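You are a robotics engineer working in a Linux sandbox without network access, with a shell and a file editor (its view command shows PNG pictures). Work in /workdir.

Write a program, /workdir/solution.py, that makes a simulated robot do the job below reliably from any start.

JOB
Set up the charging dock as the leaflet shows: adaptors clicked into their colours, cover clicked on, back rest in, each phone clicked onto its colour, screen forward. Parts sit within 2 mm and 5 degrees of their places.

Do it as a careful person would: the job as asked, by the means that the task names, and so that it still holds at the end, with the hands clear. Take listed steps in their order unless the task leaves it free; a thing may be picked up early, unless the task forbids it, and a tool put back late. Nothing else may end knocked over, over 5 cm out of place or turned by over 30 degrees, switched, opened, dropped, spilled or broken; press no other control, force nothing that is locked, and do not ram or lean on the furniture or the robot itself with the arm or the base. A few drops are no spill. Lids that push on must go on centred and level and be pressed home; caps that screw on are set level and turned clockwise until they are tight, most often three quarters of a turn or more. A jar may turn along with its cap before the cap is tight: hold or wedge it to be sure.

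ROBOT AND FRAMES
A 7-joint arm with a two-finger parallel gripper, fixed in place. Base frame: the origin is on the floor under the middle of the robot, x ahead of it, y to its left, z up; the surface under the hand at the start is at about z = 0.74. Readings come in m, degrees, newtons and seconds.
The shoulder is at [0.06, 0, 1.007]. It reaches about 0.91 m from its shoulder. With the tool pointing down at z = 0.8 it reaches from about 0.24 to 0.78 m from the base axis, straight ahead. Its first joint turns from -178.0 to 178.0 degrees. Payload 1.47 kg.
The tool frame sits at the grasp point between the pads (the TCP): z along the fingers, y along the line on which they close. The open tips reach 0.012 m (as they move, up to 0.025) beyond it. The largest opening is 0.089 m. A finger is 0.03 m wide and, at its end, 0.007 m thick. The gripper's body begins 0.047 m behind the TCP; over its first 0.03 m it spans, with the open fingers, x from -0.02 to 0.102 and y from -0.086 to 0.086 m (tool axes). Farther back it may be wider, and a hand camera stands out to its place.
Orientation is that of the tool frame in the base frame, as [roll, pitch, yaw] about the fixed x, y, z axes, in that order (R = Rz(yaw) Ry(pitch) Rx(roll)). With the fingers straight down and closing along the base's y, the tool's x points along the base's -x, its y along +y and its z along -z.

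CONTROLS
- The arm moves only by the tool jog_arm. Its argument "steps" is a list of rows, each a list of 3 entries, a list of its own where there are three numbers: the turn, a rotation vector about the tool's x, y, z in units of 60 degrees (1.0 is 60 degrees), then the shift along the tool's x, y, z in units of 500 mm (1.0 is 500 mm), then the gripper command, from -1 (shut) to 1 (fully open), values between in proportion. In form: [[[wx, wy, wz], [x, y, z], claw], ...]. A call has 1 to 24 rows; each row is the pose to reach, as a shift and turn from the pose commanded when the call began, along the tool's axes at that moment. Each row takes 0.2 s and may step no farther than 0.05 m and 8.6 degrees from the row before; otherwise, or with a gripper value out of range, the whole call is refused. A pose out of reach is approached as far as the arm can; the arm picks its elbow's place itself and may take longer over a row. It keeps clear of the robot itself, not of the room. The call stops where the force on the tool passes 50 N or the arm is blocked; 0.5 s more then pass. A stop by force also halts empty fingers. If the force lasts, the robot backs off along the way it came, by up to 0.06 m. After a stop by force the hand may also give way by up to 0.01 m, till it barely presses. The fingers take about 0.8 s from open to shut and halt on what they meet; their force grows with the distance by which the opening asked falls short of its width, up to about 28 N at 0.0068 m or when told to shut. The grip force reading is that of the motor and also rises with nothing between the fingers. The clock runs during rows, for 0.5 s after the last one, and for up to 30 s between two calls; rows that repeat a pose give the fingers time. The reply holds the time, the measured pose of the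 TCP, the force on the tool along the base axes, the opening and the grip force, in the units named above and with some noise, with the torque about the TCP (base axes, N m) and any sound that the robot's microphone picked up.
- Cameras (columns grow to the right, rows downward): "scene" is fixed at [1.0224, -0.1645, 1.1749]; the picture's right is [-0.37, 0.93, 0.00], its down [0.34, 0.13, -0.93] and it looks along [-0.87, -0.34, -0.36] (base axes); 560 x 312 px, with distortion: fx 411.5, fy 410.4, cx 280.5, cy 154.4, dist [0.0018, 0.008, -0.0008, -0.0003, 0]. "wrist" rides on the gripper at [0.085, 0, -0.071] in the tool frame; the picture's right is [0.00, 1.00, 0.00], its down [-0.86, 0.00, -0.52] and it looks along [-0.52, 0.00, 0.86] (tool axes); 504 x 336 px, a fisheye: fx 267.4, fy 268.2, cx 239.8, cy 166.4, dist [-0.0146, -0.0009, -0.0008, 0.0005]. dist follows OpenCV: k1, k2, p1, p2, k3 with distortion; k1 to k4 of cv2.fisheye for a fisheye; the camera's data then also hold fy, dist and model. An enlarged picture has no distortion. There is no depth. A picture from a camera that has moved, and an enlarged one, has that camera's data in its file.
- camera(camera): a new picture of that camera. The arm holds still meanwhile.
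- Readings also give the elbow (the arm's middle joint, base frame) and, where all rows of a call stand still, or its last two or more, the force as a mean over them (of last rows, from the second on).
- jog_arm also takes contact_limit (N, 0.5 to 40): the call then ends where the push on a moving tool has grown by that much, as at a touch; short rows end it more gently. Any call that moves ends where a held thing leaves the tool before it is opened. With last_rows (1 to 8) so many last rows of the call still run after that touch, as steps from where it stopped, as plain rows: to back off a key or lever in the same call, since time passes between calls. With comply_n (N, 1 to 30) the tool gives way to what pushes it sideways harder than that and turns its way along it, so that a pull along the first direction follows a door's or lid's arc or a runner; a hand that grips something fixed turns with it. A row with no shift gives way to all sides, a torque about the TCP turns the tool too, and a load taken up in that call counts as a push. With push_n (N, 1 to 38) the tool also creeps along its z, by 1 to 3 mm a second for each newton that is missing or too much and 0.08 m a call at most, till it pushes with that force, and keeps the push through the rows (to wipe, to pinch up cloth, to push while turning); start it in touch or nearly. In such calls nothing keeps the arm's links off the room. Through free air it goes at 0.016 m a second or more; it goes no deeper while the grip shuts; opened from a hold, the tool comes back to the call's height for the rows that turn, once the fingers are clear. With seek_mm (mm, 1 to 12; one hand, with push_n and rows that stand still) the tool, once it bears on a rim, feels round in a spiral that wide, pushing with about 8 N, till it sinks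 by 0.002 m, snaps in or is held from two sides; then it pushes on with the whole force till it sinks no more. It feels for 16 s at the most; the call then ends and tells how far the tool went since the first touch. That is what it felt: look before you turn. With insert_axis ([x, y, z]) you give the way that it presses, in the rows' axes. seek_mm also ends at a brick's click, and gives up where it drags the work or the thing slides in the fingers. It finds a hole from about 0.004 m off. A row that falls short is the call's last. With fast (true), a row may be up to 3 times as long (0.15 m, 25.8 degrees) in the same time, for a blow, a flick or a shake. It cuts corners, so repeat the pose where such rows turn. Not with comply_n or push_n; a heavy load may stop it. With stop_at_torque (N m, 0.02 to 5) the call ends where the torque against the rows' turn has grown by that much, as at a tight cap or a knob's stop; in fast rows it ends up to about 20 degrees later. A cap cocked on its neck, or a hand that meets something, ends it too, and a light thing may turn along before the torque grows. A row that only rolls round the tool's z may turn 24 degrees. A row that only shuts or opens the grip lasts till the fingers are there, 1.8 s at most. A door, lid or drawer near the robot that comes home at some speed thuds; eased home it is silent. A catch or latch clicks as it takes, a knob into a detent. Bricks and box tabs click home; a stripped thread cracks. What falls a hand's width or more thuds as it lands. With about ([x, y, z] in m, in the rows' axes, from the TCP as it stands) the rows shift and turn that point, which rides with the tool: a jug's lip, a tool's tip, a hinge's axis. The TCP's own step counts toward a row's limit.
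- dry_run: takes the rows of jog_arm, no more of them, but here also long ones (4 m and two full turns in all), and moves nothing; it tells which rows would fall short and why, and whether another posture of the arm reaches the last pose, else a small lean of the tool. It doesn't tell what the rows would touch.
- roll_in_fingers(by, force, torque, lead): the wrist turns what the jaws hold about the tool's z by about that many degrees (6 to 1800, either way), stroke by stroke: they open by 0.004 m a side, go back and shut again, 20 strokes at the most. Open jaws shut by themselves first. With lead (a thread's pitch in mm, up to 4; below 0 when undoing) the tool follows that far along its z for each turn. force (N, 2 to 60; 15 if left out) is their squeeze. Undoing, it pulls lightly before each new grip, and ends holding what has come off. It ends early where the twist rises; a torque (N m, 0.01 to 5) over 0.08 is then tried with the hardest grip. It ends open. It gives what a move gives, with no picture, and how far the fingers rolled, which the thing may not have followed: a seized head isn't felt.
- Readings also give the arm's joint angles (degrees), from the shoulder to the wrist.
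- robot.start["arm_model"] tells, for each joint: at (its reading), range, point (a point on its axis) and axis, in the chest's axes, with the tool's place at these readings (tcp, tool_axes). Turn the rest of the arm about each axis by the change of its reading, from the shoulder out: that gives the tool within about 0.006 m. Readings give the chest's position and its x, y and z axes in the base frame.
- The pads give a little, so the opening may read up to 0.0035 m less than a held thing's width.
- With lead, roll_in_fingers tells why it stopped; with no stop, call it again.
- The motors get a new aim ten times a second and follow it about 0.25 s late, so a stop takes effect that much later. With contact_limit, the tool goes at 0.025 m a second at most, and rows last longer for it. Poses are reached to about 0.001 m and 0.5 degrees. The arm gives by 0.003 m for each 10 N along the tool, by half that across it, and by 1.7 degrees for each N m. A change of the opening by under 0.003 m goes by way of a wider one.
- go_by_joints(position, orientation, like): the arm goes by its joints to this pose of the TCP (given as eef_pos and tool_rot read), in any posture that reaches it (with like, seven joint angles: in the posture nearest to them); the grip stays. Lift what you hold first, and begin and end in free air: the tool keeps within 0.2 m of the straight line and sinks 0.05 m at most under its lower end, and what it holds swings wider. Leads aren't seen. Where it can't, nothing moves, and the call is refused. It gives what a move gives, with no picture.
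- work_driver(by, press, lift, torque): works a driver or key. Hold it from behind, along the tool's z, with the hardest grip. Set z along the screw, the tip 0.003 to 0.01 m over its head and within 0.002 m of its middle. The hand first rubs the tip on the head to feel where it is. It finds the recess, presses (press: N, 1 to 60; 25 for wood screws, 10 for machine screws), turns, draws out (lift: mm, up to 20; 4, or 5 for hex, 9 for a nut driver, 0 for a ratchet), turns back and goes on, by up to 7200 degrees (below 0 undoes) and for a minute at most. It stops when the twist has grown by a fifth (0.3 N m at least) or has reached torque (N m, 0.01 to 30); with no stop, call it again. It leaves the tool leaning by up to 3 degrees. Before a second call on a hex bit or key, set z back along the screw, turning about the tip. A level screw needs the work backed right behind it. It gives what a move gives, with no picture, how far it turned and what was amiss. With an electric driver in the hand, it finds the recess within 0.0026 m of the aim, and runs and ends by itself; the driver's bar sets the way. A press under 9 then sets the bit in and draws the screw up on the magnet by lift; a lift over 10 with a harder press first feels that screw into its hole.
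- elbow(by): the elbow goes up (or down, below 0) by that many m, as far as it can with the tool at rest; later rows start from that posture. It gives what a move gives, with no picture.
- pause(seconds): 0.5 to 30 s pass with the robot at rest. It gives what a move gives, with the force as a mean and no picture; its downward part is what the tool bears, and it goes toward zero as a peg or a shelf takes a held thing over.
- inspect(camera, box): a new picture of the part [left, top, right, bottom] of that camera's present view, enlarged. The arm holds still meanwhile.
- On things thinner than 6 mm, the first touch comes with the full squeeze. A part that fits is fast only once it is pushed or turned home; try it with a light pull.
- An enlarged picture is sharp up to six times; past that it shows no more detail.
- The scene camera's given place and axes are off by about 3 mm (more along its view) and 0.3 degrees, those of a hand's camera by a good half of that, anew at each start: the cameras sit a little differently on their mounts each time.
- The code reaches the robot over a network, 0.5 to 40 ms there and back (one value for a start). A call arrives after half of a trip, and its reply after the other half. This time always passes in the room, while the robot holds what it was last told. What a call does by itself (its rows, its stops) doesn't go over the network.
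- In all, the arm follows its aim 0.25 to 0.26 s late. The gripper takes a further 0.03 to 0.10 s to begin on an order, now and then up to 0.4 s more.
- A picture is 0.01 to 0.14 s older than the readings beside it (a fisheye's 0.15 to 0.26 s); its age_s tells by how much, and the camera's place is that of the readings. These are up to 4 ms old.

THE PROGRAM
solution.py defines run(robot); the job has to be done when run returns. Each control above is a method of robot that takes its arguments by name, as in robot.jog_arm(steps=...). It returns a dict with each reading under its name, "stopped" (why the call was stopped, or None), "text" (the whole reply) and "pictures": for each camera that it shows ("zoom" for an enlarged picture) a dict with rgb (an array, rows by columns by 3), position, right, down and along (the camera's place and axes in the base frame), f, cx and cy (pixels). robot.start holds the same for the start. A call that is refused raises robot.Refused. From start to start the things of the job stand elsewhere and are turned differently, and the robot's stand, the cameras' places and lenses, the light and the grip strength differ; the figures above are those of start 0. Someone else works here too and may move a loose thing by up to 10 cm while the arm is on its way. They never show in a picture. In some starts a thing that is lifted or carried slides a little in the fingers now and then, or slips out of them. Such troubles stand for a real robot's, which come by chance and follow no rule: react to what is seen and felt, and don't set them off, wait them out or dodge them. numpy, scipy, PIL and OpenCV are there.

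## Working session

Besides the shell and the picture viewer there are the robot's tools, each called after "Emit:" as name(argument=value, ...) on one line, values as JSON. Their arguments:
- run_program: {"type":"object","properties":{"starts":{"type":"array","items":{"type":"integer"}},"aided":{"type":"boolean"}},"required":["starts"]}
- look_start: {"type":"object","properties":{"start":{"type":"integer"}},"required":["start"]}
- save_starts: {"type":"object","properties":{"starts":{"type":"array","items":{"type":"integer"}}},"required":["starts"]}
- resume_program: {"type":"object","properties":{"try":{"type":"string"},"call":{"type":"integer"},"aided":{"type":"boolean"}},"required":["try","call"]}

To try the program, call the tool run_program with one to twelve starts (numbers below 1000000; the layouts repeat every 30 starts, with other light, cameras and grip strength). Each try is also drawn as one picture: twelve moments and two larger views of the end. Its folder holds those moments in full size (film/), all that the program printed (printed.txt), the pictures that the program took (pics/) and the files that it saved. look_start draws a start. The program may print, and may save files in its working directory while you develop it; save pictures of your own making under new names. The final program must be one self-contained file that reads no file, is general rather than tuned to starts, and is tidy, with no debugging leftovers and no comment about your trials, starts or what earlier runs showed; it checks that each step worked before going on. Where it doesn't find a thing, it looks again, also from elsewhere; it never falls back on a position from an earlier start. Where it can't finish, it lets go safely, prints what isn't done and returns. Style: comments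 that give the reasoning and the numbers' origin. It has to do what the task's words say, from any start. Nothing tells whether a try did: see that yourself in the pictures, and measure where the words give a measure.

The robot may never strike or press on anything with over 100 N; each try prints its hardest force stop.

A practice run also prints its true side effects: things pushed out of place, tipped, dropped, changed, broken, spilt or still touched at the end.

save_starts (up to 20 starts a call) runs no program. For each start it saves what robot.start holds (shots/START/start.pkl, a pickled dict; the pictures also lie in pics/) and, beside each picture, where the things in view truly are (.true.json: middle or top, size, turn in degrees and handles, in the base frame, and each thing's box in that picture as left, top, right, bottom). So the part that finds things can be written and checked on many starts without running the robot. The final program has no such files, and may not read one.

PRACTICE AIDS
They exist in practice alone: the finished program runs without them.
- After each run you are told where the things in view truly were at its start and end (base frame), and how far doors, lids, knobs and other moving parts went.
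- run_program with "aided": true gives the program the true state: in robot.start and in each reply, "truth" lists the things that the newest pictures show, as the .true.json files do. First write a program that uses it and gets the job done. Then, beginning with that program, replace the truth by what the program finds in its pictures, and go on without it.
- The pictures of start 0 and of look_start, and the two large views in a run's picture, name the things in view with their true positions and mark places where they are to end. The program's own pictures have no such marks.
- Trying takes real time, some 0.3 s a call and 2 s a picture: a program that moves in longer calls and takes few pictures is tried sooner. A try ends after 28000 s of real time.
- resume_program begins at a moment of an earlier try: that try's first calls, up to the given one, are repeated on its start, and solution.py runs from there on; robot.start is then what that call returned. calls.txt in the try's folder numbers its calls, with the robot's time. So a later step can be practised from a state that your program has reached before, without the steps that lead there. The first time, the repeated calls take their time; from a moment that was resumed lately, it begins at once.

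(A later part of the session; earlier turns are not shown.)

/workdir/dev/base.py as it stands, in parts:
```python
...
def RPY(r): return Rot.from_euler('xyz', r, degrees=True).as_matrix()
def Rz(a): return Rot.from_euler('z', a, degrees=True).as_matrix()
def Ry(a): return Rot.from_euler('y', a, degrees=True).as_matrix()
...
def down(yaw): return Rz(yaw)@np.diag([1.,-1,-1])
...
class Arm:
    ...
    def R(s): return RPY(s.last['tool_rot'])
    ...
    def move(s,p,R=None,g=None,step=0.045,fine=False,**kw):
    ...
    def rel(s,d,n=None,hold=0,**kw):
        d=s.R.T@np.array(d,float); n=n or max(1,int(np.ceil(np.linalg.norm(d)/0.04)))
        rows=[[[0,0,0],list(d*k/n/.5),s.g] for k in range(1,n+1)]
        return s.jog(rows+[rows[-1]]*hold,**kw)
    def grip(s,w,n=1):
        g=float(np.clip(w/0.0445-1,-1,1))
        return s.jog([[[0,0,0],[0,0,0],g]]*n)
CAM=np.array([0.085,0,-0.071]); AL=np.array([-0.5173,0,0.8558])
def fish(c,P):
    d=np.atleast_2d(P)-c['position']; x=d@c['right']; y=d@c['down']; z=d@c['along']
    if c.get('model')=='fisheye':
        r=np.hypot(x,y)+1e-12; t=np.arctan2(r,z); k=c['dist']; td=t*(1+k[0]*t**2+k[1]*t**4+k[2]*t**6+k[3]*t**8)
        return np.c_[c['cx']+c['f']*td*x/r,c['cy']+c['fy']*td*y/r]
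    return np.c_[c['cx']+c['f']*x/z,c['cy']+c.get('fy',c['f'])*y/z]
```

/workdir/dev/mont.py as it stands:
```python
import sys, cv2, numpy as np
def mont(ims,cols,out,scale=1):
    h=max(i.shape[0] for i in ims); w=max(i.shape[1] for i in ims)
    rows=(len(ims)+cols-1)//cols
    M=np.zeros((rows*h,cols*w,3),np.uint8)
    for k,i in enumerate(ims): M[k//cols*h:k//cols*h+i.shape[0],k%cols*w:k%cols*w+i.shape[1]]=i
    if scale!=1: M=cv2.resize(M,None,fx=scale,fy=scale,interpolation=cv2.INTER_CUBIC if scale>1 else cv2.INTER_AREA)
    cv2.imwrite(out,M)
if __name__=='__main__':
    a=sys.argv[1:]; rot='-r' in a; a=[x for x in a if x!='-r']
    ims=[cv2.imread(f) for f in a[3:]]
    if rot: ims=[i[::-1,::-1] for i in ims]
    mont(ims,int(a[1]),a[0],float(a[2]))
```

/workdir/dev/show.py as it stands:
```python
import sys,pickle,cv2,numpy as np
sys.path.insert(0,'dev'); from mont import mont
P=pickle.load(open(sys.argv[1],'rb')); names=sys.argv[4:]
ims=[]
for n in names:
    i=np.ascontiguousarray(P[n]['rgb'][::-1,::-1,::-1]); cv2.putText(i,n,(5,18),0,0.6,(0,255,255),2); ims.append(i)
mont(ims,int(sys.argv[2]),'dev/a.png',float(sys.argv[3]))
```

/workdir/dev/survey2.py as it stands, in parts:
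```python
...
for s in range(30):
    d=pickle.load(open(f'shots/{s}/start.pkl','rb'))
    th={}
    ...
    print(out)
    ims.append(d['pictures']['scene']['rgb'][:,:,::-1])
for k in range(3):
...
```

View /workdir/dev/b.png

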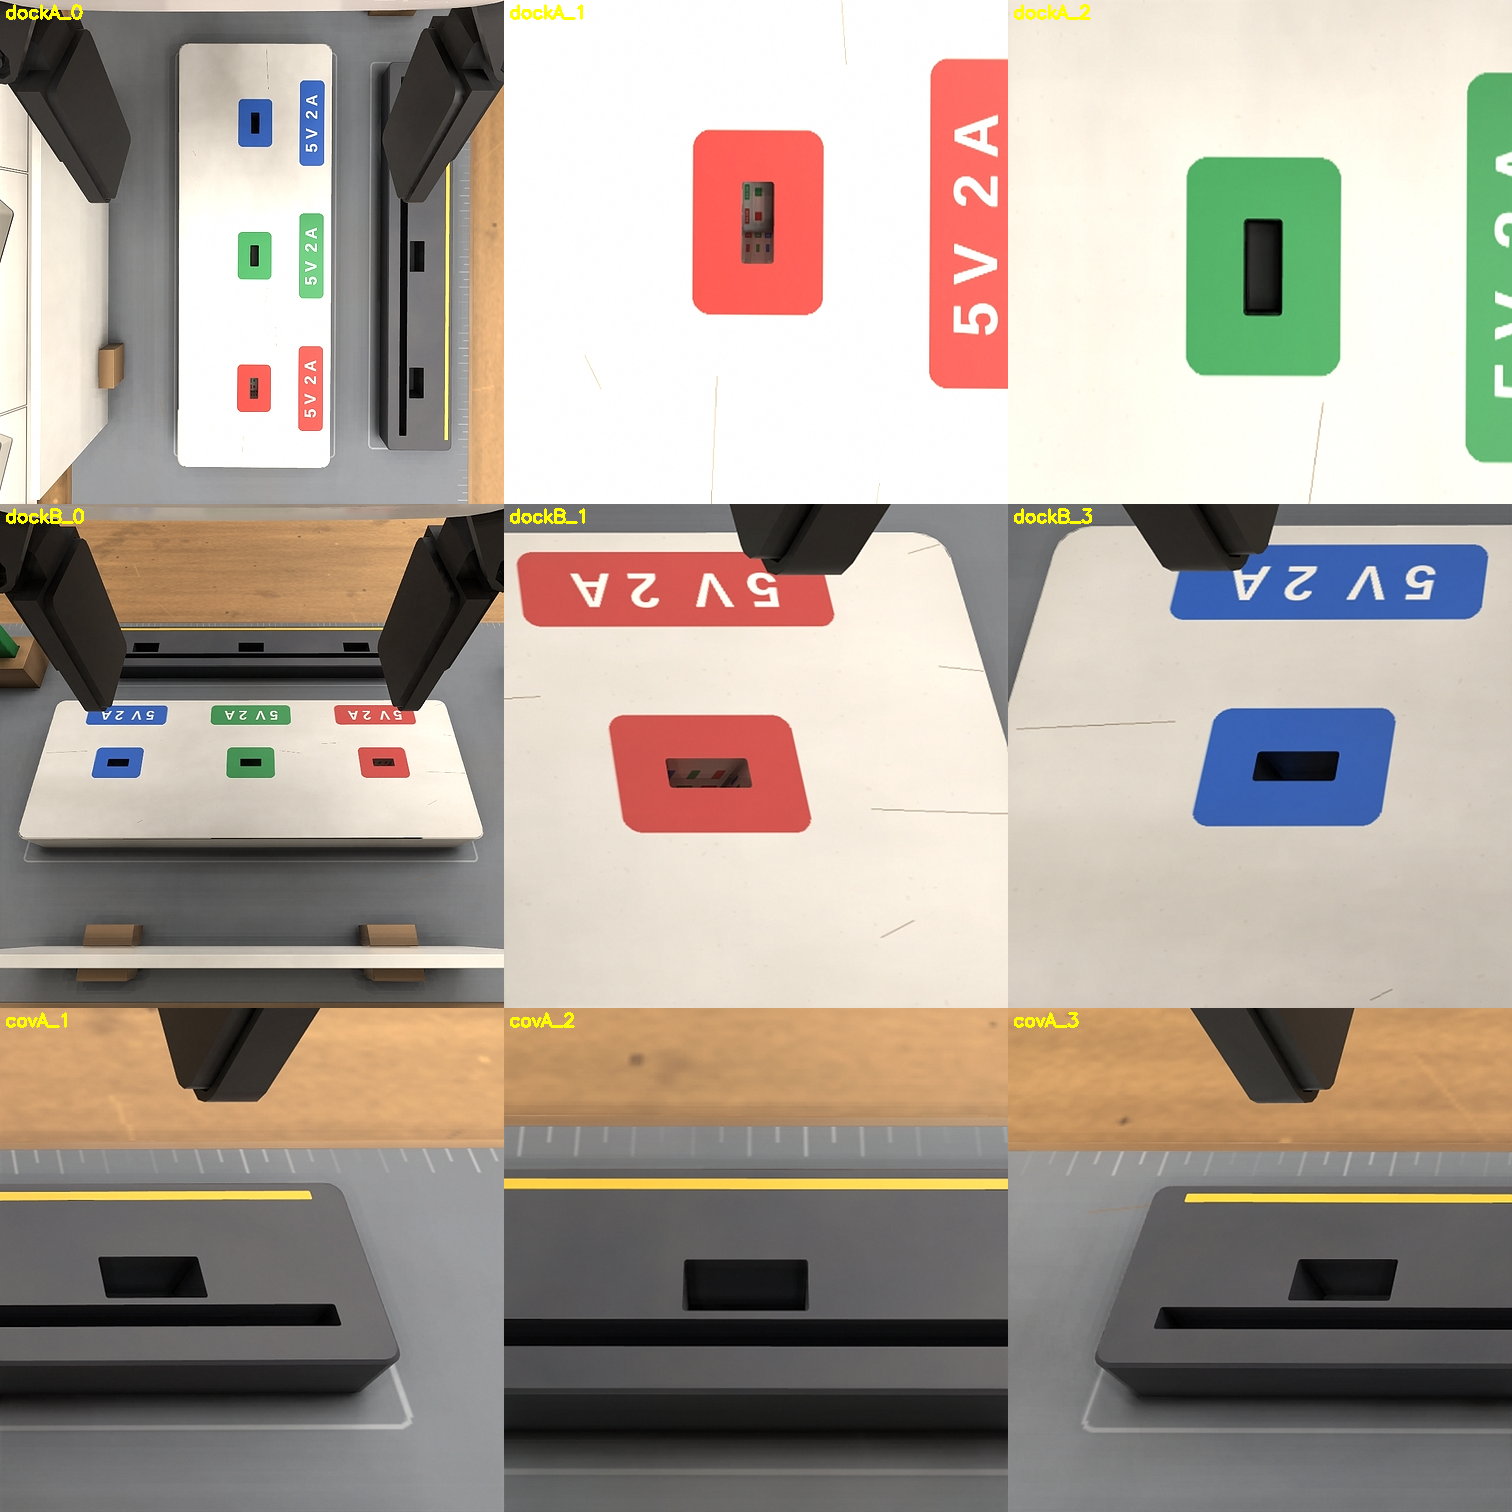

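View /workdir/dev/a.png

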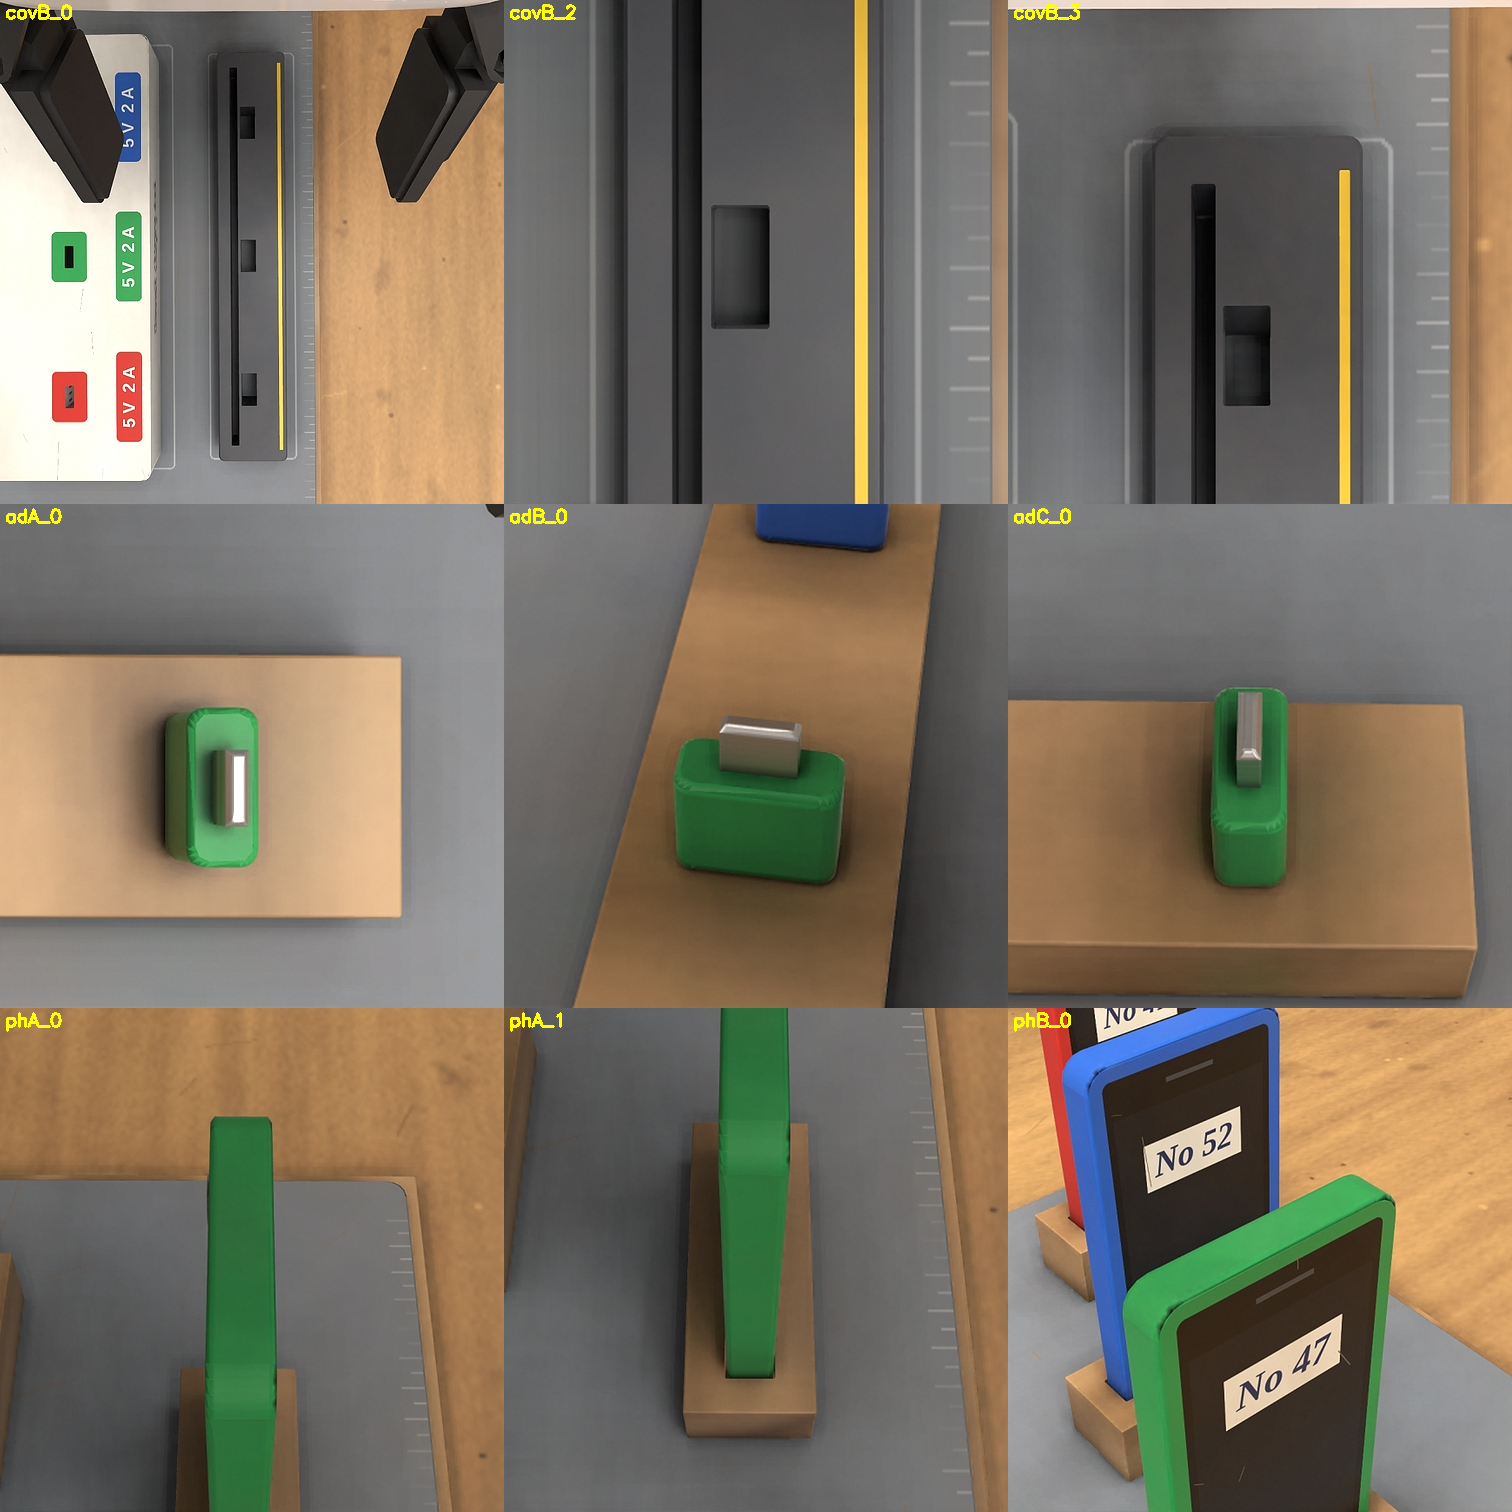

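```bash
cd /workdir; cat > dev/meas1.py <<'E'
import sys; sys.path.insert(0,'dev')
from base import *
from scipy.optimize import least_squares
from scipy.ndimage import map_coordinates
P=pickle.load(open('runs/007_start14/pics.pkl','rb'))
np.set_printoptions(precision=4,suppress=True,linewidth=150)
for n in ['dockA','dockA_0','dockA_1','dockA_3','dockB','dockB_3','dockC','covA','adC','phA']:
    c=P[n]; R=RPY(c['rot']); C=np.c_[c['right'],c['down'],c['along']]
    print(n,R.T@(c['position']-c['p'])*1000, Rot.from_matrix(R.T@C).as_euler('xyz',degrees=True),c['position'],c['right'])
for s in range(6):
    d=pickle.load(open(f'shots/{s}/start.pkl','rb')); c=d['pictures']['wrist']; R=np.array(d['arm_model']['tool_axes']).T;C=np.c_[c['right'],c['down'],c['along']]
    print(s,R.T@(c['position']-d['eef_pos'])*1000, Rot.from_matrix(R.T@C).as_euler('xyz',degrees=True),c['f'],c['cx'],c['cy'])
def rrect(a,b,r,n=8):
    pts=[];nr=[]
    for t in np.linspace(-1,1,n):
        for s in (-1,1):
            pts+= [[t*(a-r),s*b,0],[s*a,t*(b-r),0]]; nr+=[[0,s,0],[s,0,0]]
    return np.array(pts),np.array(nr,float)
def cam(c,e):
    C=np.c_[c['right'],c['down'],c['along']]; C=Rot.from_matrix(C).as_matrix()
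    C2=C@Rot.from_rotvec(e[3:],degrees=True).as_matrix()
    return dict(c,position=c['position']+C@e[:3]/1000,right=C2[:,0],down=C2[:,1],along=C2[:,2])
def edges(c,X,N,L):
    u=fish(c,X); T=np.cross(N,[0,0,1]); t=fish(c,X+T*1e-4)-u; n=np.c_[t[:,1],-t[:,0]]; n/=np.linalg.norm(n,axis=1)[:,None]
    ts=np.arange(-L,L+.01,.25); S=u[:,None]+ts[None,:,None]*n[:,None]
    im=cv2.GaussianBlur(c['rgb'].astype(np.float32),(0,0),0.8)
    pr=np.stack([map_coordinates(im[...,k],[S[...,1],S[...,0]],order=3,mode='nearest') for k in range(3)],-1)
    g=np.linalg.norm(np.gradient(pr,axis=1),axis=2); i=np.clip(g.argmax(1),1,len(ts)-2); k=np.arange(len(u))
    a,b,d=g[k,i-1],g[k,i],g[k,i+1]; off=ts[i]+.25*np.clip(.5*(a-d)/(a-2*b+d-1e-9),-1,1)
    ok=(u>L).all(1)&(u[:,0]<im.shape[1]-L)&(u[:,1]<im.shape[0]-L)&(b>0.7)
    return u+n*off[:,None],n,ok
# params
names='ex ey ez rx ry rz dx dy dz yaw sp pa pb ha hb la lb ly cx cy cz cyaw wa wb wy sa sb sy ya yb yy csp'.split()
x0=np.array([0,0,0,0,0,0, 598,200,772,-90,78,14,10,6.2,2.4,25,7,-33, 496,200,762,-90,9.3,4.3,0,110.5,2.3,8.5,114,1,-17,78.])
def model(x,n):
    q=dict(zip(names,x)); out=[]
    def add(o,yaw,c,a,b,r,k=8):
        X,N=rrect(a,b,r,k); out.append(((X+c)@Rz(yaw).T/1000+np.array(o)/1000,N@Rz(yaw).T))
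    if n.startswith('dock'):
        o=[q['dx'],q['dy'],q['dz']]
        for i in (-1,0,1):
            add(o,q['yaw'],[i*q['sp'],0,0],q['pa'],q['pb'],3); add(o,q['yaw'],[i*q['sp'],0,0],q['ha'],q['hb'],1); add(o,q['yaw'],[i*q['sp'],q['ly'],0],q['la'],q['lb'],3)
    else:
        o=[q['cx'],q['cy'],q['cz']]
        for i in (-1,0,1): add(o,q['cyaw'],[i*q['csp'],q['wy'],0],q['wa'],q['wb'],1)
        add(o,q['cyaw'],[0,q['sy'],0],q['sa'],q['sb'],1,30); add(o,q['cyaw'],[0,q['yy'],0],q['ya'],q['yb'],.4,30)
    return np.vstack([a for a,b in out]),np.vstack([b for a,b in out])
V=[n for n in P if n[:3] in('doc','cov') and '_' in n]
x=x0.copy()
for it,(L,vs) in enumerate([(4,'0'),(4,'0'),(3,'0'),(7,'123'),(5,'123'),(4,'123'),(3,'123')]):
    M=[(n,)+edges(cam(P[n],x[:6]),*model(x,n),L) for n in V if n[-1] in vs]
    def res(x,sep=False):
        r=[((fish(cam(P[n],x[:6]),model(x,n)[0])-q)*nn).sum(1)[ok] for n,q,nn,ok in M]
        return r if sep else np.concatenate(r+[(x-x0)*.01,[x[names.index('wy')]*10]])
    x=least_squares(res,x,loss='cauchy',f_scale=0.5).x
    print(it,np.median(np.abs(res(x))))
print({k:round(float(v),2) for k,v in zip(names,x)})
print([(m[0],round(float(np.median(np.abs(r))),2)) for m,r in zip(M,res(x,True))])
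np.save('dev/cal14.npy',x[:6])
E
python3 dev/meas1.py
```

```text
dockA [ 84.6388  -0.5264 -70.4445] [-31.0974   0.0983  90.0061] [0.5955 0.2001 0.9726] [1.     0.0051 0.0029]
dockA_0 [ 84.6388  -0.5264 -70.4445] [-31.0974   0.0983  90.0061] [0.5955 0.2001 0.9726] [1.     0.0051 0.0029]
dockA_1 [ 84.6388  -0.5264 -70.4445] [-31.0974   0.0983  90.0061] [0.5955 0.2001 0.9726] [1.     0.0051 0.0029]
dockA_3 [ 84.6394  -0.6264 -70.4443] [-31.1003   0.0983  90.0061] [0.5954 0.2001 0.9726] [1.     0.0051 0.0029]
dockB [ 84.7077   0.4774 -70.2221] [-31.0729   0.0352  90.1043] [0.6877 0.1998 0.95  ] [-0.0017 -1.     -0.0013]
dockB_3 [ 84.6991   0.3776 -70.1223] [-31.0754   0.0342  90.0922] [0.6877 0.1999 0.9499] [-0.0015 -1.     -0.0013]
dockC [ 85.982    0.528  -70.4151] [-31.145   -0.0643  90.0976] [0.5967 0.1189 0.977 ] [-1.      0.0026 -0.0048]
covA [ 84.7328   0.5772 -70.3457] [-31.0755  -0.0023  90.0477] [0.5996 0.2001 0.932 ] [-0.0009 -1.     -0.0017]
adC [ 84.7553  -0.4648 -70.2948] [-31.106    0.0182  90.0851] [0.5272 0.5027 0.9164] [ 1.     -0.005  -0.0049]
phA [ 84.6049  -0.4094 -70.4   ] [-31.1516   0.0649  90.0759] [0.5116 0.1095 1.0022] [1.     0.0057 0.0011]
0 [ 84.4     -0.2014 -70.5   ] [-31.1514   0.0311  90.0281] 267.4 239.8 166.4
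1 [ 85.4001   0.8915 -70.5   ] [-31.118   -0.0445  90.0001] 267.4 239.8 166.4
2 [ 86.1154  -0.4403 -70.4826] [-31.1217   0.0916  90.0252] 267.4 239.8 166.4
3 [ 84.4002  -0.4592 -70.6   ] [-31.1465   0.0443  90.1115] 267.4 239.8 166.4
4 [ 85.4995   1.0428 -70.5   ] [-31.1514   0.0217  89.9642] 267.4 239.8 166.4
5 [ 85.6894  -0.9448 -70.2378] [-31.2426   0.0231  90.0564] 267.4 239.8 166.4
0 0.26494807165360046
1 0.19315787914680357
2 0.18977962907021906
3 0.26646124862516085
4 0.24408823475918742
5 0.243126691175441
6 0.22274643934887875
{'ex': 0.11, 'ey': 3.43, 'ez': -9.74, 'rx': 0.08, 'ry': 0.09, 'rz': -0.53, 'dx': 597.68, 'dy': 199.43, 'dz': 773.43, 'yaw': -89.48, 'sp': 79.85, 'pa': 14.47, 'pb': 10.21, 'ha': 6.41, 'hb': 2.54, 'la': 25.77, 'lb': 7.42, 'ly': -34.29, 'cx': 498.92, 'cy': 199.21, 'cz': 763.39, 'cyaw': -89.5, 'wa': 9.82, 'wb': 5.36, 'wy': 0.0, 'sa': 114.16, 'sb': 2.37, 'sy': 7.74, 'ya': 116.73, 'yb': 1.03, 'yy': -19.89, 'csp': 80.43}
[('dockA_1', 0.17), ('dockA_2', 0.55), ('dockA_3', 0.23), ('dockB_1', 0.54), ('dockB_2', 0.21), ('dockB_3', 0.24), ('dockC_1', 0.26), ('dockC_2', 0.34), ('dockC_3', 1.75), ('covA_1', 0.7), ('covA_2', 0.18), ('covA_3', 0.73), ('covB_1', 0.06), ('covB_2', 0.07), ('covB_3', 0.13)]
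```

```bash
cd /workdir; python3 - <<'E'
s=open('dev/meas1.py').read()
i=s.index("for n in ['dockA'"); j=s.index("def rrect")
s=s[:i]+s[j:]
s=s.replace("def rrect","""for n,c in P.items(): c['position']=c['position']+[0.00055,0.0006,0]
def rrect""")
s=s.replace("-90,78,14,10,6.2,2.4,25,7,-33, 496,200,762,-90,9.3,4.3,0,110.5,2.3,8.5,114,1,-17,78.]","-90,78,14,10,6.2,2.45,25,7.2,-33.3, 496,200,762,-90,9.3,4.4,0,110.5,2.3,8.5,114,1,-18.5,78.]")
s=s.replace("[(4,'0'),(4,'0'),(3,'0'),(7,'123'),(5,'123'),(4,'123'),(3,'123')]","[(3,'0'),(3,'0'),(3,'0'),(2,'0'),(7,'123'),(7,'123'),(5,'123'),(4,'123'),(3,'123')]")
s=s.replace("r+[(x-x0)*.01,","r+[(x-x0)*np.r_[[.5]*3,[3]*3,[.01]*(len(x)-6)],")
s=s.replace("    print(it,","    print(it,x[:10],")
s+='''
from mont import mont
ims=[]
for n in ['dockA_0','dockC_0','covA_0','dockC_3','covA_1','covB_3']:
    im=np.ascontiguousarray(P[n]['rgb'][...,::-1])
    for u in fish(cam(P[n],x[:6]),model(x,n)[0]): cv2.circle(im,(int(u[0]*16),int(u[1]*16)),16,(255,0,255),-1,cv2.LINE_AA,4)
    ims.append(im)
mont(ims,3,'dev/a.png')
'''
open('dev/meas1.py','w').write(s)
E
python3 dev/meas1.py
```

```text
0 [ -5.764    1.9707 -22.9682  -0.1167   1.4754  -2.2579 597.8194 199.8059 773.4414 -87.6933] 0.22586742298216356
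1 [ -4.7882   2.7821  -9.95    -0.0622   1.3057  -2.3808 597.8063 199.9488 770.7715 -87.5704] 0.17347069311284963
2 [ -3.0788   2.2837 -11.1021  -0.1839   0.8472  -1.1078 597.8937 199.8689 771.2365 -88.8795] 0.1546551048365626
3 [ -1.2096   2.3274 -11.2669  -0.1818   0.3572  -0.0037 597.9758 199.7896 771.6107 -90.0382] 0.1692573209958665
4 [ -0.5778   3.2249 -14.2586   0.0199   0.256   -0.6531 598.1958 200.009  773.291  -89.3635] 0.2746955136534621
5 [  0.0435   3.3872  -9.8112   0.071    0.1032  -0.5769 598.2256 200.0357 773.3772 -89.4352] 0.24828809704483767
6 [  0.0377   3.3875  -9.6814   0.0718   0.1047  -0.5828 598.2247 200.0358 773.3705 -89.4289] 0.24743192292456262
7 [  0.0281   3.3616  -9.7275   0.0677   0.1077  -0.6036 598.2249 200.0333 773.3361 -89.4084] 0.24906473101629964
8 [  0.7619   3.4547 -10.1779   0.0701  -0.0706  -0.3578 598.3139 199.9737 773.7713 -89.6494] 0.22329284042054354
{'ex': 0.76, 'ey': 3.45, 'ez': -10.18, 'rx': 0.07, 'ry': -0.07, 'rz': -0.36, 'dx': 598.31, 'dy': 199.97, 'dz': 773.77, 'yaw': -89.65, 'sp': 79.9, 'pa': 14.48, 'pb': 10.22, 'ha': 6.42, 'hb': 2.54, 'la': 25.79, 'lb': 7.42, 'ly': -34.3, 'cx': 499.55, 'cy': 199.75, 'cz': 763.68, 'cyaw': -89.68, 'wa': 9.83, 'wb': 5.36, 'wy': 0.0, 'sa': 114.23, 'sb': 2.37, 'sy': 7.74, 'ya': 116.84, 'yb': 1.03, 'yy': -19.91, 'csp': 80.49}
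[('dockA_1', 0.16), ('dockA_2', 0.57), ('dockA_3', 0.23), ('dockB_1', 0.69), ('dockB_2', 0.2), ('dockB_3', 0.25), ('dockC_1', 0.23), ('dockC_2', 0.61), ('dockC_3', 1.6), ('covA_1', 0.89), ('covA_2', 0.24), ('covA_3', 0.74), ('covB_1', 0.04), ('covB_2', 0.05), ('covB_3', 0.11)]
```

View /workdir/dev/a.png

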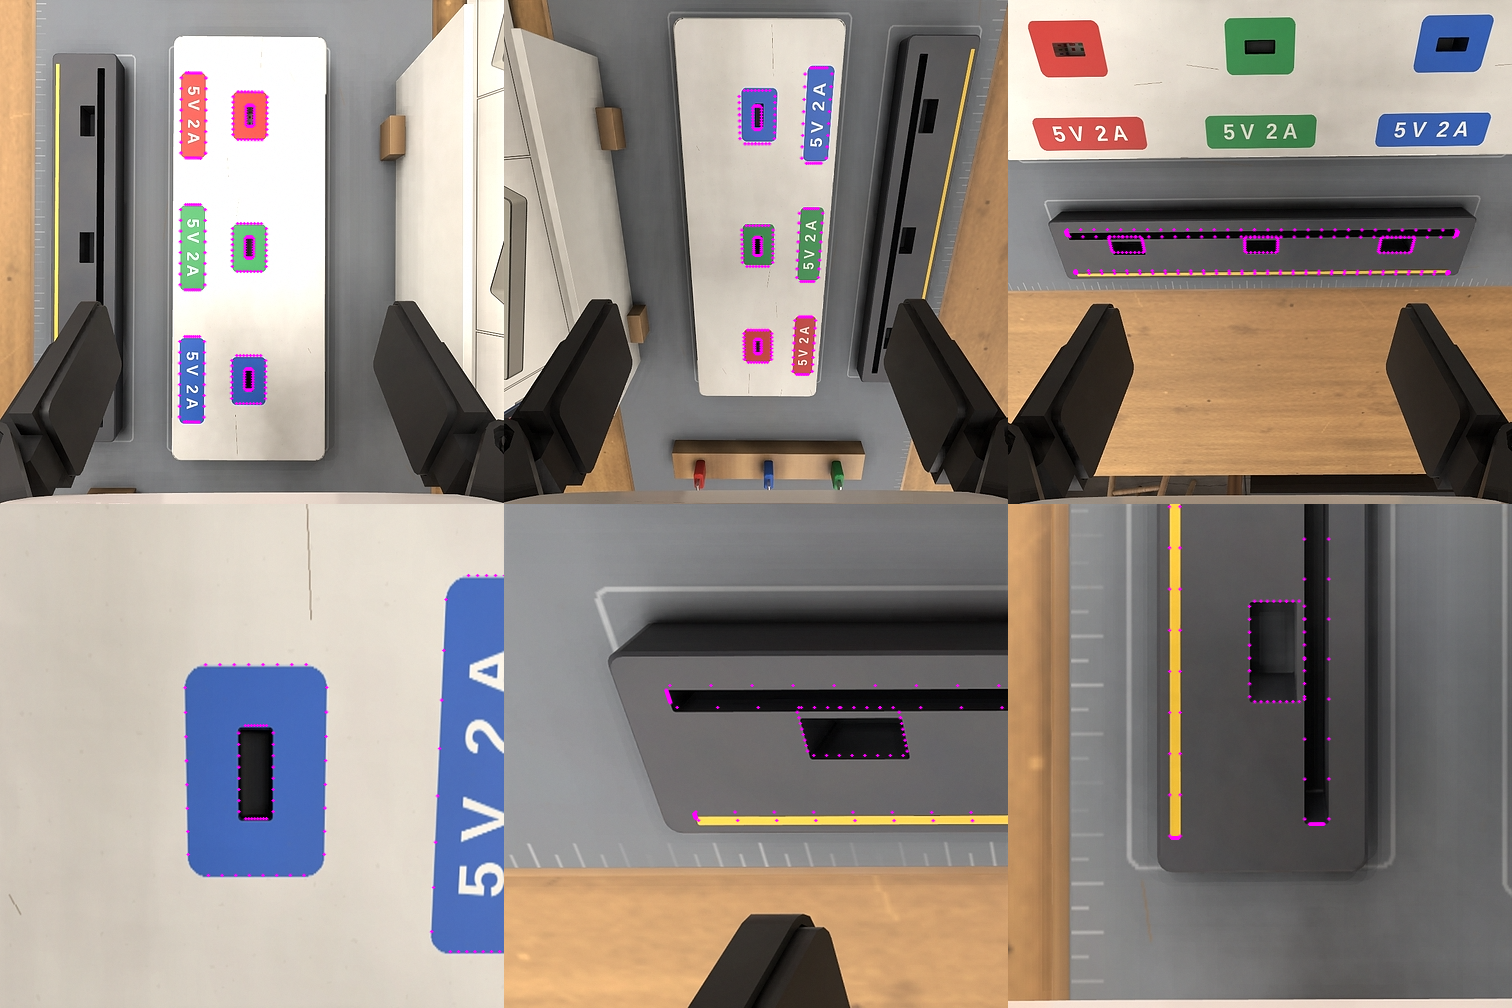

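```bash
cd /workdir; python3 - <<'E'
import pickle
P=pickle.load(open('runs/007_start14/pics.pkl','rb'))
for n in ['dockA_0','dockA_1','dockA_2','dockA_3','dockC_3','covA_1']: print(n,[P[n][k] for k in ('f','cx','cy','text','age_s')],P[n]['rgb'].shape)
s=open('dev/meas1.py').read()
s=s.replace("names='ex ey ez rx ry rz ","names='ex ey ez rx ry rz fs fu fv ").replace("x0=np.array([0,0,0,0,0,0,","x0=np.array([0,0,0,0,0,0,0,0,0,").replace("x[:6]","x[:9]").replace("e[3:]","e[3:6]").replace("len(x)-6","len(x)-6")
s=s.replace("return dict(c,position","return dict(c,f=c['f']*(1+e[6]/100),cx=c['cx']+e[7]*c['f']/267.4,cy=c['cy']+e[8]*c['f']/267.4,position")
s=s.replace("9.3,4.4,0,110.5,2.3,8.5,114,1,-18.5","9.3,4.4,0,110.5,2.3,8.3,114,1,-18.5").replace("if n[-1] in vs]","if n[-1] in vs and n[0]=='d']")
open('dev/meas1.py','w').write(s)
E
python3 dev/meas1.py
```

```text
dockA_0 [345.0, 246.9, 250.5, '1.29 times; it has an f, cx and cy of its own', 0.253] (504, 504, 3)
dockA_1 [1337.7, 239.3, 805.1, '5.00 times; it has an f, cx and cy of its own', 0.24] (504, 504, 3)
dockA_2 [1576.4, 238.6, 248.3, '5.90 times; it has an f, cx and cy of its own', 0.236] (504, 504, 3)
dockA_3 [1339.5, 244.9, -303.2, '5.01 times; it has an f, cx and cy of its own', 0.256] (504, 504, 3)
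dockC_3 [1357.2, 256.5, 788.2, '5.08 times; it has an f, cx and cy of its own', 0.243] (504, 504, 3)
covA_1 [1064.1, 758.7, 253.6, '3.98 times; it has an f, cx and cy of its own', 0.258] (504, 504, 3)
0 [ -3.0905   6.0002  -0.405   -1.3057   0.2229   0.0544   3.7278  -3.3652  11.8528 597.8203] 0.17392361889120492
1 [ -3.9626   1.9218 -14.0995  -0.0073   0.4052  -0.0048   1.2284  -3.103   -1.194  597.8523] 0.11368705032309658
2 [ -3.8496   2.1975 -12.703   -0.0093   0.4091   0.0102   1.0598  -2.9803  -0.8403 597.8553] 0.1048784326408221
3 [ -3.8526   2.2008 -12.7405  -0.0084   0.4148   0.0075   1.0241  -2.9545  -0.8414 597.8556] 0.10413854682548061
4 [ -0.1293   1.9031 -10.0018   0.0586   0.1877  -0.9593  -2.389    0.1769  -1.3039 598.2632] 0.3145437507375494
5 [  0.3322   2.012   -6.8512   0.0952   0.9356  -1.191   -0.1655   4.1651  -1.234  598.2915] 0.3491328888785302
6 [  0.3104   2.0228  -4.5422   0.1043   0.9446  -1.1781   0.4755   4.2041  -1.2294 598.2742] 0.3621368765901483
7 [  0.2775   2.0175  -4.7016   0.1006   0.943   -1.2009   0.5104   4.1562  -1.2143 598.2736] 0.36878205270492537
8 [  0.1347   2.3101  -6.6297   0.5482   0.6038  -1.1884  -0.8001   2.3762  -2.9342 598.2902] 0.33687245020138035
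{'ex': 0.13, 'ey': 2.31, 'ez': -6.63, 'rx': 0.55, 'ry': 0.6, 'rz': -1.19, 'fs': -0.8, 'fu': 2.38, 'fv': -2.93, 'dx': 598.29, 'dy': 199.98, 'dz': 772.3, 'yaw': -88.81, 'sp': 79.77, 'pa': 14.47, 'pb': 10.22, 'ha': 6.41, 'hb': 2.54, 'la': 25.73, 'lb': 7.42, 'ly': -34.26, 'cx': 496.0, 'cy': 200.0, 'cz': 762.0, 'cyaw': -90.0, 'wa': 9.3, 'wb': 4.4, 'wy': 0.0, 'sa': 110.5, 'sb': 2.3, 'sy': 8.3, 'ya': 114.0, 'yb': 1.0, 'yy': -18.5, 'csp': 78.0}
[('dockA_1', 3.52), ('dockA_2', 0.28), ('dockA_3', 0.47), ('dockB_1', 0.34), ('dockB_2', 0.33), ('dockB_3', 0.22), ('dockC_1', 0.19), ('dockC_2', 0.78), ('dockC_3', 0.48)]
```

```bash
cd /workdir; cat > dev/meas2.py <<'E'
import sys; sys.path.insert(0,'dev')
from base import *
P=pickle.load(open('runs/007_start14/pics.pkl','rb'))
np.set_printoptions(precision=2,suppress=True,linewidth=150)
def ray(c,uv):
    x=(uv[:,0]-c['cx'])/c['f']; y=(uv[:,1]-c['cy'])/c.get('fy',c['f'])
    if c.get('model')=='fisheye':
        x,y=cv2.fisheye.undistortPoints(np.c_[x,y][None],np.eye(3),np.array(c['dist']))[0].T
    return x[:,None]*c['right']+y[:,None]*c['down']+c['along']
for base in ['dockA','dockB','dockC']:
  for n in [base]+[base+'_'+str(i) for i in range(4)]:
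    c=P[n]; hsv=cv2.cvtColor(c['rgb'],cv2.COLOR_RGB2HSV).astype(int); out=[]
    for col,h in (('r',0),('g',68),('b',110)):
        m=((np.abs((hsv[...,0]-h+90)%180-90)<(8 if col=='r' else 15))&(hsv[...,1]>80)&(hsv[...,2]>80)).astype(np.uint8)
        for k in cv2.findContours(m,cv2.RETR_EXTERNAL,cv2.CHAIN_APPROX_NONE)[0]:
            if len(k)<20: continue
            r=ray(c,k[:,0].astype(float)); X=c['position']+r*((0.772-c['position'][2])/r[:,2])[:,None]
            X=((X[:,:2]-[0.598,0.2])*1000).astype(np.float32); M=cv2.moments(X)
            if abs(M['m00'])<100: continue
            cen=np.array([M['m10'],M['m01']])/M['m00']
            if abs(cen[0])<8 and abs(cen[1])<95: out.append(f"{col} {cen} {np.ptp(X,axis=0)}")
    print(n,*out)
E
python3 dev/meas2.py
```

```text
dockA r [-1.06 79.45] [18.95 27.13] g [-1.07  2.25] [18.79 25.57] b [ -1.15 -74.99] [19.05 26.69]
dockA_0 r [-0.78 79.2 ] [19.32 27.4 ] g [-0.71  1.95] [18.73 26.83] b [ -0.75 -75.02] [19.24 27.35]
dockA_1 r [-0.79 79.11] [19.62 27.73]
dockA_2 g [-0.83  1.91] [19.53 27.57]
dockA_3 b [ -0.82 -75.2 ] [19.61 27.72]
dockB r [ 3.75 75.83] [18.33 27.4 ] g [ 3.66 -0.63] [18.01 26.51] b [  3.58 -76.78] [18.34 26.96]
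dockB_0 r [ 2.9  76.07] [19.27 27.76] g [ 3.09 -0.61] [18.59 26.95] b [  3.04 -76.86] [18.58 27.27]
dockB_1 r [ 2.72 75.89] [19.41 27.7 ]
dockB_2 g [ 2.44 -0.2 ] [19.22 27.42]
dockB_3 b [  2.33 -76.38] [19.36 27.48]
dockC r [ 1.58 71.4 ] [20.09 26.26] g [ 0.48 -5.38] [18.92 25.23] b [ -1.02 -81.86] [18.91 26.25]
dockC_0 r [ 0.17 72.79] [19.64 27.57] g [-0.32 -4.28] [19.13 27.13] b [ -0.91 -81.26] [19.19 26.94]
dockC_1 r [ 0.19 73.38] [19.8  27.87]
dockC_2 g [ 0.03 -3.35] [19.51 27.46]
dockC_3 b [  0.31 -79.6 ] [19.57 27.58]
```

```bash
cd /workdir
cat dev/base.py > solution.py; cat >> solution.py <<'E'
def run(robot):
    a=Arm(robot)
    D=np.array([0.598,0.2,0.772]); B=Rz(-90)
    pics={}
    def keep(n,r):
        for k,v in r['pictures'].items(): v['p']=a.last['eef_pos']; v['rot']=a.last['tool_rot']; v['w']=a.last['grip_width']; pics[n]=v
    def look(name,target,dist,yaw,tilt,zoom=()):
        R=down(yaw)@Ry(tilt)
        cam=D+B@np.array(target)-R@AL*dist
        p=cam-R@CAM
        r=a.move(p,R); a.last=robot.pause(seconds=1.0)
        keep(name,robot.camera(camera='wrist'))
        for i,(t,h) in enumerate(zoom):
            u,v=fish(pics[name],D+B@np.array(t))[0]
            keep(name+'_'+str(i),robot.inspect(camera='wrist',box=[max(0,int(u-h)),max(0,int(v-h)),min(504,int(u+h)),min(336,int(v+h))]))
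    a.move([0.45,0.15,1.02],down(90))
    S=[([x,0,0],42) for x in (-0.08,0,0.08)]
    look('dockA',[0,0,0],0.2,90,31,[([0,0,0],130)]+S)
    look('dockB',[0,0,0],0.2,0,0,[([0,0,0],130)]+S)
    look('dockC',[0,0,0],0.22,-90,10,[([0,0,0],130)]+S)
    C=[([x,-0.102,-0.01],50) for x in (-0.09,0,0.09)]
    look('covA',[0,-0.102,-0.01],0.2,0,0,[([0,-0.102,-0.01],150)]+C)
    look('covB',[0,-0.102,-0.01],0.2,90,31,[([0,-0.102,-0.01],150)]+C)
    A=[([-0.215,y,0],42) for y in (-0.07,-0.01,0.05)]
    look('adA',[-0.215,-0.03,0],0.17,90,31,A)
    look('adC',[-0.215,-0.07,0],0.17,90,0,A)
    look('adB',[-0.215,-0.07,0],0.17,135,-10,A)
    a.move([0.45,0.15,1.02],down(90))
    P=[([0.195,-0.088,0.09],60),([0.195,-0.088,0.0],60),([0.232,-0.01,0.09],60)]
    look('phA',[0.195,-0.088,0.06],0.2,90,0,P)
    look('phB',[0.195,-0.088,0.06],0.22,130,-15,P)
    a.move([0.45,0.2,0.9],down(90))
    for w in (0.089,0.06,0.04,0.02,0.008,0.0):
        a.move([0.38,0.25,0.775],down(90),fine=True); a.grip(w); a.last=robot.pause(seconds=0.6)
        keep('f%d'%(w*1000),robot.inspect(camera='wrist',box=[100,100,380,336]))
        r=a.rel([0,0,-0.03],n=20,contact_limit=3); print(w,r['eef_pos'],r['grip_width'],r['wrist_force'])
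        a.rel([0,0,0.01])
    pickle.dump(pics,open('pics.pkl','wb'))
E
```

```text
(no output)
```

Emit:
run_program(starts=[14], aided=true)

```text
start 14: the program ran to its end; ended at 92 s after 110 calls; force stops 0; side effects: none; picture: runs/008_start14/film.png
truly, at the start (base frame, m): white back rest middle [0.696, 0.2, 0.784], turned -90.0 degrees; red adaptor middle [0.648, 0.415, 0.766], turned -90.0 degrees; green adaptor middle [0.528, 0.415, 0.766], turned -90.0 degrees; blue adaptor middle [0.588, 0.415, 0.766], turned -90.0 degrees; dark dock cover middle [0.496, 0.2, 0.755], turned -90.0 degrees; red cased phone middle [0.666, -0.069, 0.812], turned -90.0 degrees; green cased phone middle [0.51, 0.005, 0.812], turned -90.0 degrees; blue cased phone middle [0.588, -0.032, 0.812], turned -90.0 degrees; white charging dock middle [0.598, 0.2, 0.76], turned -90.0 degrees; grey work board middle [0.588, 0.2, 0.755], turned -90.0 degrees
truly, at the end (base frame, m): white back rest middle [0.696, 0.2, 0.784], turned -90.0 degrees; red adaptor middle [0.648, 0.415, 0.766], turned -90.0 degrees; green adaptor middle [0.528, 0.415, 0.766], turned -90.0 degrees; blue adaptor middle [0.588, 0.415, 0.766], turned -90.0 degrees; dark dock cover middle [0.496, 0.2, 0.755], turned -90.0 degrees; red cased phone middle [0.666, -0.069, 0.812], turned -90.0 degrees; green cased phone middle [0.51, 0.005, 0.812], turned -90.0 degrees; blue cased phone middle [0.588, -0.032, 0.812], turned -90.0 degrees; grey work board middle [0.588, 0.2, 0.755], turned -90.0 degrees; white charging dock middle [0.598, 0.2, 0.76], turned -90.0 degrees
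39.9, 31.3, -80.7] | stopped in row 17: the force on the tool changed by as much as was asked; the commanded pose now lies on the row's line, as far along as the tool got
0.089 [0.3813, 0.2517, 0.7524] 0.0887 [-0.6, 0.1, 0.1]
  !! t: 64.1 | eef_pos: [0.3814, 0.25, 0.7612] | tool_rot: [-179.7, 0.2, 89.9] | wrist_force: [-0.6, 0.4, 0.5] | wrist_torque: [-0.03, 0.01, 0.0] | grip_width: 0.0596 | finger_force: 0.0 | joint angles: [96.5, 22.7, -55.3, 139.9, 36.5, 32.5, -78.6] | stopped in row 11: the force on the tool changed by as much as was asked; the commanded pose now lies on the row's line, as far along as the tool got
0.06 [0.3814, 0.25, 0.7612] 0.0596 [-0.6, 0.4, 0.5]
  !! t: 71.2 | eef_pos: [0.3802, 0.2509, 0.7639] | tool_rot: [179.9, 0.0, 90.4] | wrist_force: [-0.9, 0.7, -0.7] | wrist_torque: [0.03, 0.02, 0.02] | grip_width: 0.0398 | finger_force: 0.1 | joint angles: [97.0, 21.7, -55.5, 140.4, 35.2, 31.8, -77.9] | stopped in row 10: the force on the tool changed by as much as was asked; the commanded pose now lies on the row's line, as far along as the tool got
0.04 [0.3802, 0.2509, 0.7639] 0.0398 [-0.9, 0.7, -0.7]
  !! t: 77.8 | eef_pos: [0.3807, 0.2499, 0.7653] | tool_rot: [179.9, 0.0, 89.9] | wrist_force: [-0.4, 0.3, 0.2] | wrist_torque: [-0.01, -0.02, -0.01] | grip_width: 0.02 | finger_force: 0.0 | joint angles: [96.8, 21.3, -55.5, 140.5, 34.5, 31.8, -77.1] | stopped in row 9: the force on the tool changed by as much as was asked; the commanded pose now lies on the row's line, as far along as the tool got
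0.02 [0.3807, 0.2499, 0.7653] 0.02 [-0.4, 0.3, 0.2]
  !! t: 84.4 | eef_pos: [0.3805, 0.2499, 0.7653] | tool_rot: [-179.6, 0.2, 89.9] | wrist_force: [0.2, 0.4, 0.8] | wrist_torque: [0.01, -0.03, -0.02] | grip_width: 0.0082 | finger_force: 0.1 | joint angles: [96.1, 21.2, -55.1, 140.2, 34.0, 32.3, -76.8] | stopped in row 8: the force on the tool changed by as much as was asked; the commanded pose now lies on the row's line, as far along as the tool got
0.008 [0.3805, 0.2499, 0.7653] 0.0082 [0.2, 0.4, 0.8]
  !! t: 90.9 | eef_pos: [0.3795, 0.2506, 0.7644] | tool_rot: [179.9, 0.0, 90.4] | wrist_force: [-0.5, -0.2, 0.2] | wrist_torque: [-0.02, 0.0, -0.02] | grip_width: 0.0 | finger_force: 22.8 | joint angles: [95.8, 20.8, -54.4, 140.7, 33.7, 31.3, -76.8] | stopped in row 9: the force on the tool changed by as much as was asked; the commanded pose now lies on the row's line, as far along as the tool got
0.0 [0.3795, 0.2506, 0.7644] 0.0 [-0.5, -0.2, 0.2]
```

```bash
cd /workdir
sed -i "s/007_start14/008_start14/; s/ and n\[0\]=='d'\]/]/" dev/meas1.py; sed -i 's/\[.01\]\*(len(x)-6)/[300]*3,[.01]*(len(x)-9)/' dev/meas1.py; python3 dev/meas1.py; python3 dev/show.py runs/008_start14/pics.pkl 3 0.7 f89 f60 f40 f20 f8 f0
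```

```text
0 [ -0.1461   3.1924  -3.2073  -0.2553   0.1521   0.0668  -0.       0.       3.0402 598.0913] 0.14851381944562692
1 [ -0.2366   2.4285   0.0434  -0.0043   0.1752   0.2616   0.       0.      -0.     598.0927] 0.09884309404490055
2 [ -0.341    2.5807   0.2014   0.0348   0.2033   0.2813  -0.       0.      -0.     598.0854] 0.0953644124967263
3 [ -0.2832   2.5802   0.2249   0.0344   0.1877   0.2776  -0.       0.      -0.     598.0876] 0.0872124159245328
4 [ -0.0545   2.6118   2.9432   0.0769   0.103    0.2913  -0.       0.0001  -0.0001 598.0833] 0.22036047018076918
5 [  0.0147   2.5621   2.7446   0.0637   0.0834   0.2927   0.       0.0001  -0.0001 598.0865] 0.21870866758256519
6 [  0.0119   2.5635   2.7238   0.0641   0.0842   0.2928   0.       0.0001  -0.0001 598.0863] 0.22007905476135997
7 [  0.0123   2.5626   2.7213   0.0638   0.084    0.2929   0.       0.0001  -0.0001 598.0864] 0.22012614472296455
8 [  0.0217   2.5708   2.6579   0.065    0.0813   0.2964   0.       0.0001  -0.0001 598.087 ] 0.21720584650438274
{'ex': 0.02, 'ey': 2.57, 'ez': 2.66, 'rx': 0.06, 'ry': 0.08, 'rz': 0.3, 'fs': 0.0, 'fu': 0.0, 'fv': -0.0, 'dx': 598.09, 'dy': 200.03, 'dz': 772.0, 'yaw': -90.3, 'sp': 76.35, 'pa': 13.76, 'pb': 9.71, 'ha': 6.1, 'hb': 2.41, 'la': 24.52, 'lb': 7.12, 'ly': -32.64, 'cx': 498.84, 'cy': 197.05, 'cz': 761.79, 'cyaw': -90.3, 'wa': 9.28, 'wb': 5.07, 'wy': 0.0, 'sa': 111.43, 'sb': 2.24, 'sy': 7.32, 'ya': 113.74, 'yb': -0.0, 'yy': -19.82, 'csp': 79.51}
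[('dockA_1', 0.12), ('dockA_2', 0.4), ('dockA_3', 0.65), ('dockB_1', 0.39), ('dockB_2', 0.34), ('dockB_3', 0.2), ('dockC_1', 0.28), ('dockC_2', 0.3), ('dockC_3', 0.15), ('covA_1', 0.12), ('covA_2', 0.22), ('covA_3', 0.3), ('covB_1', 0.09), ('covB_2', 0.18), ('covB_3', 0.21)]
```

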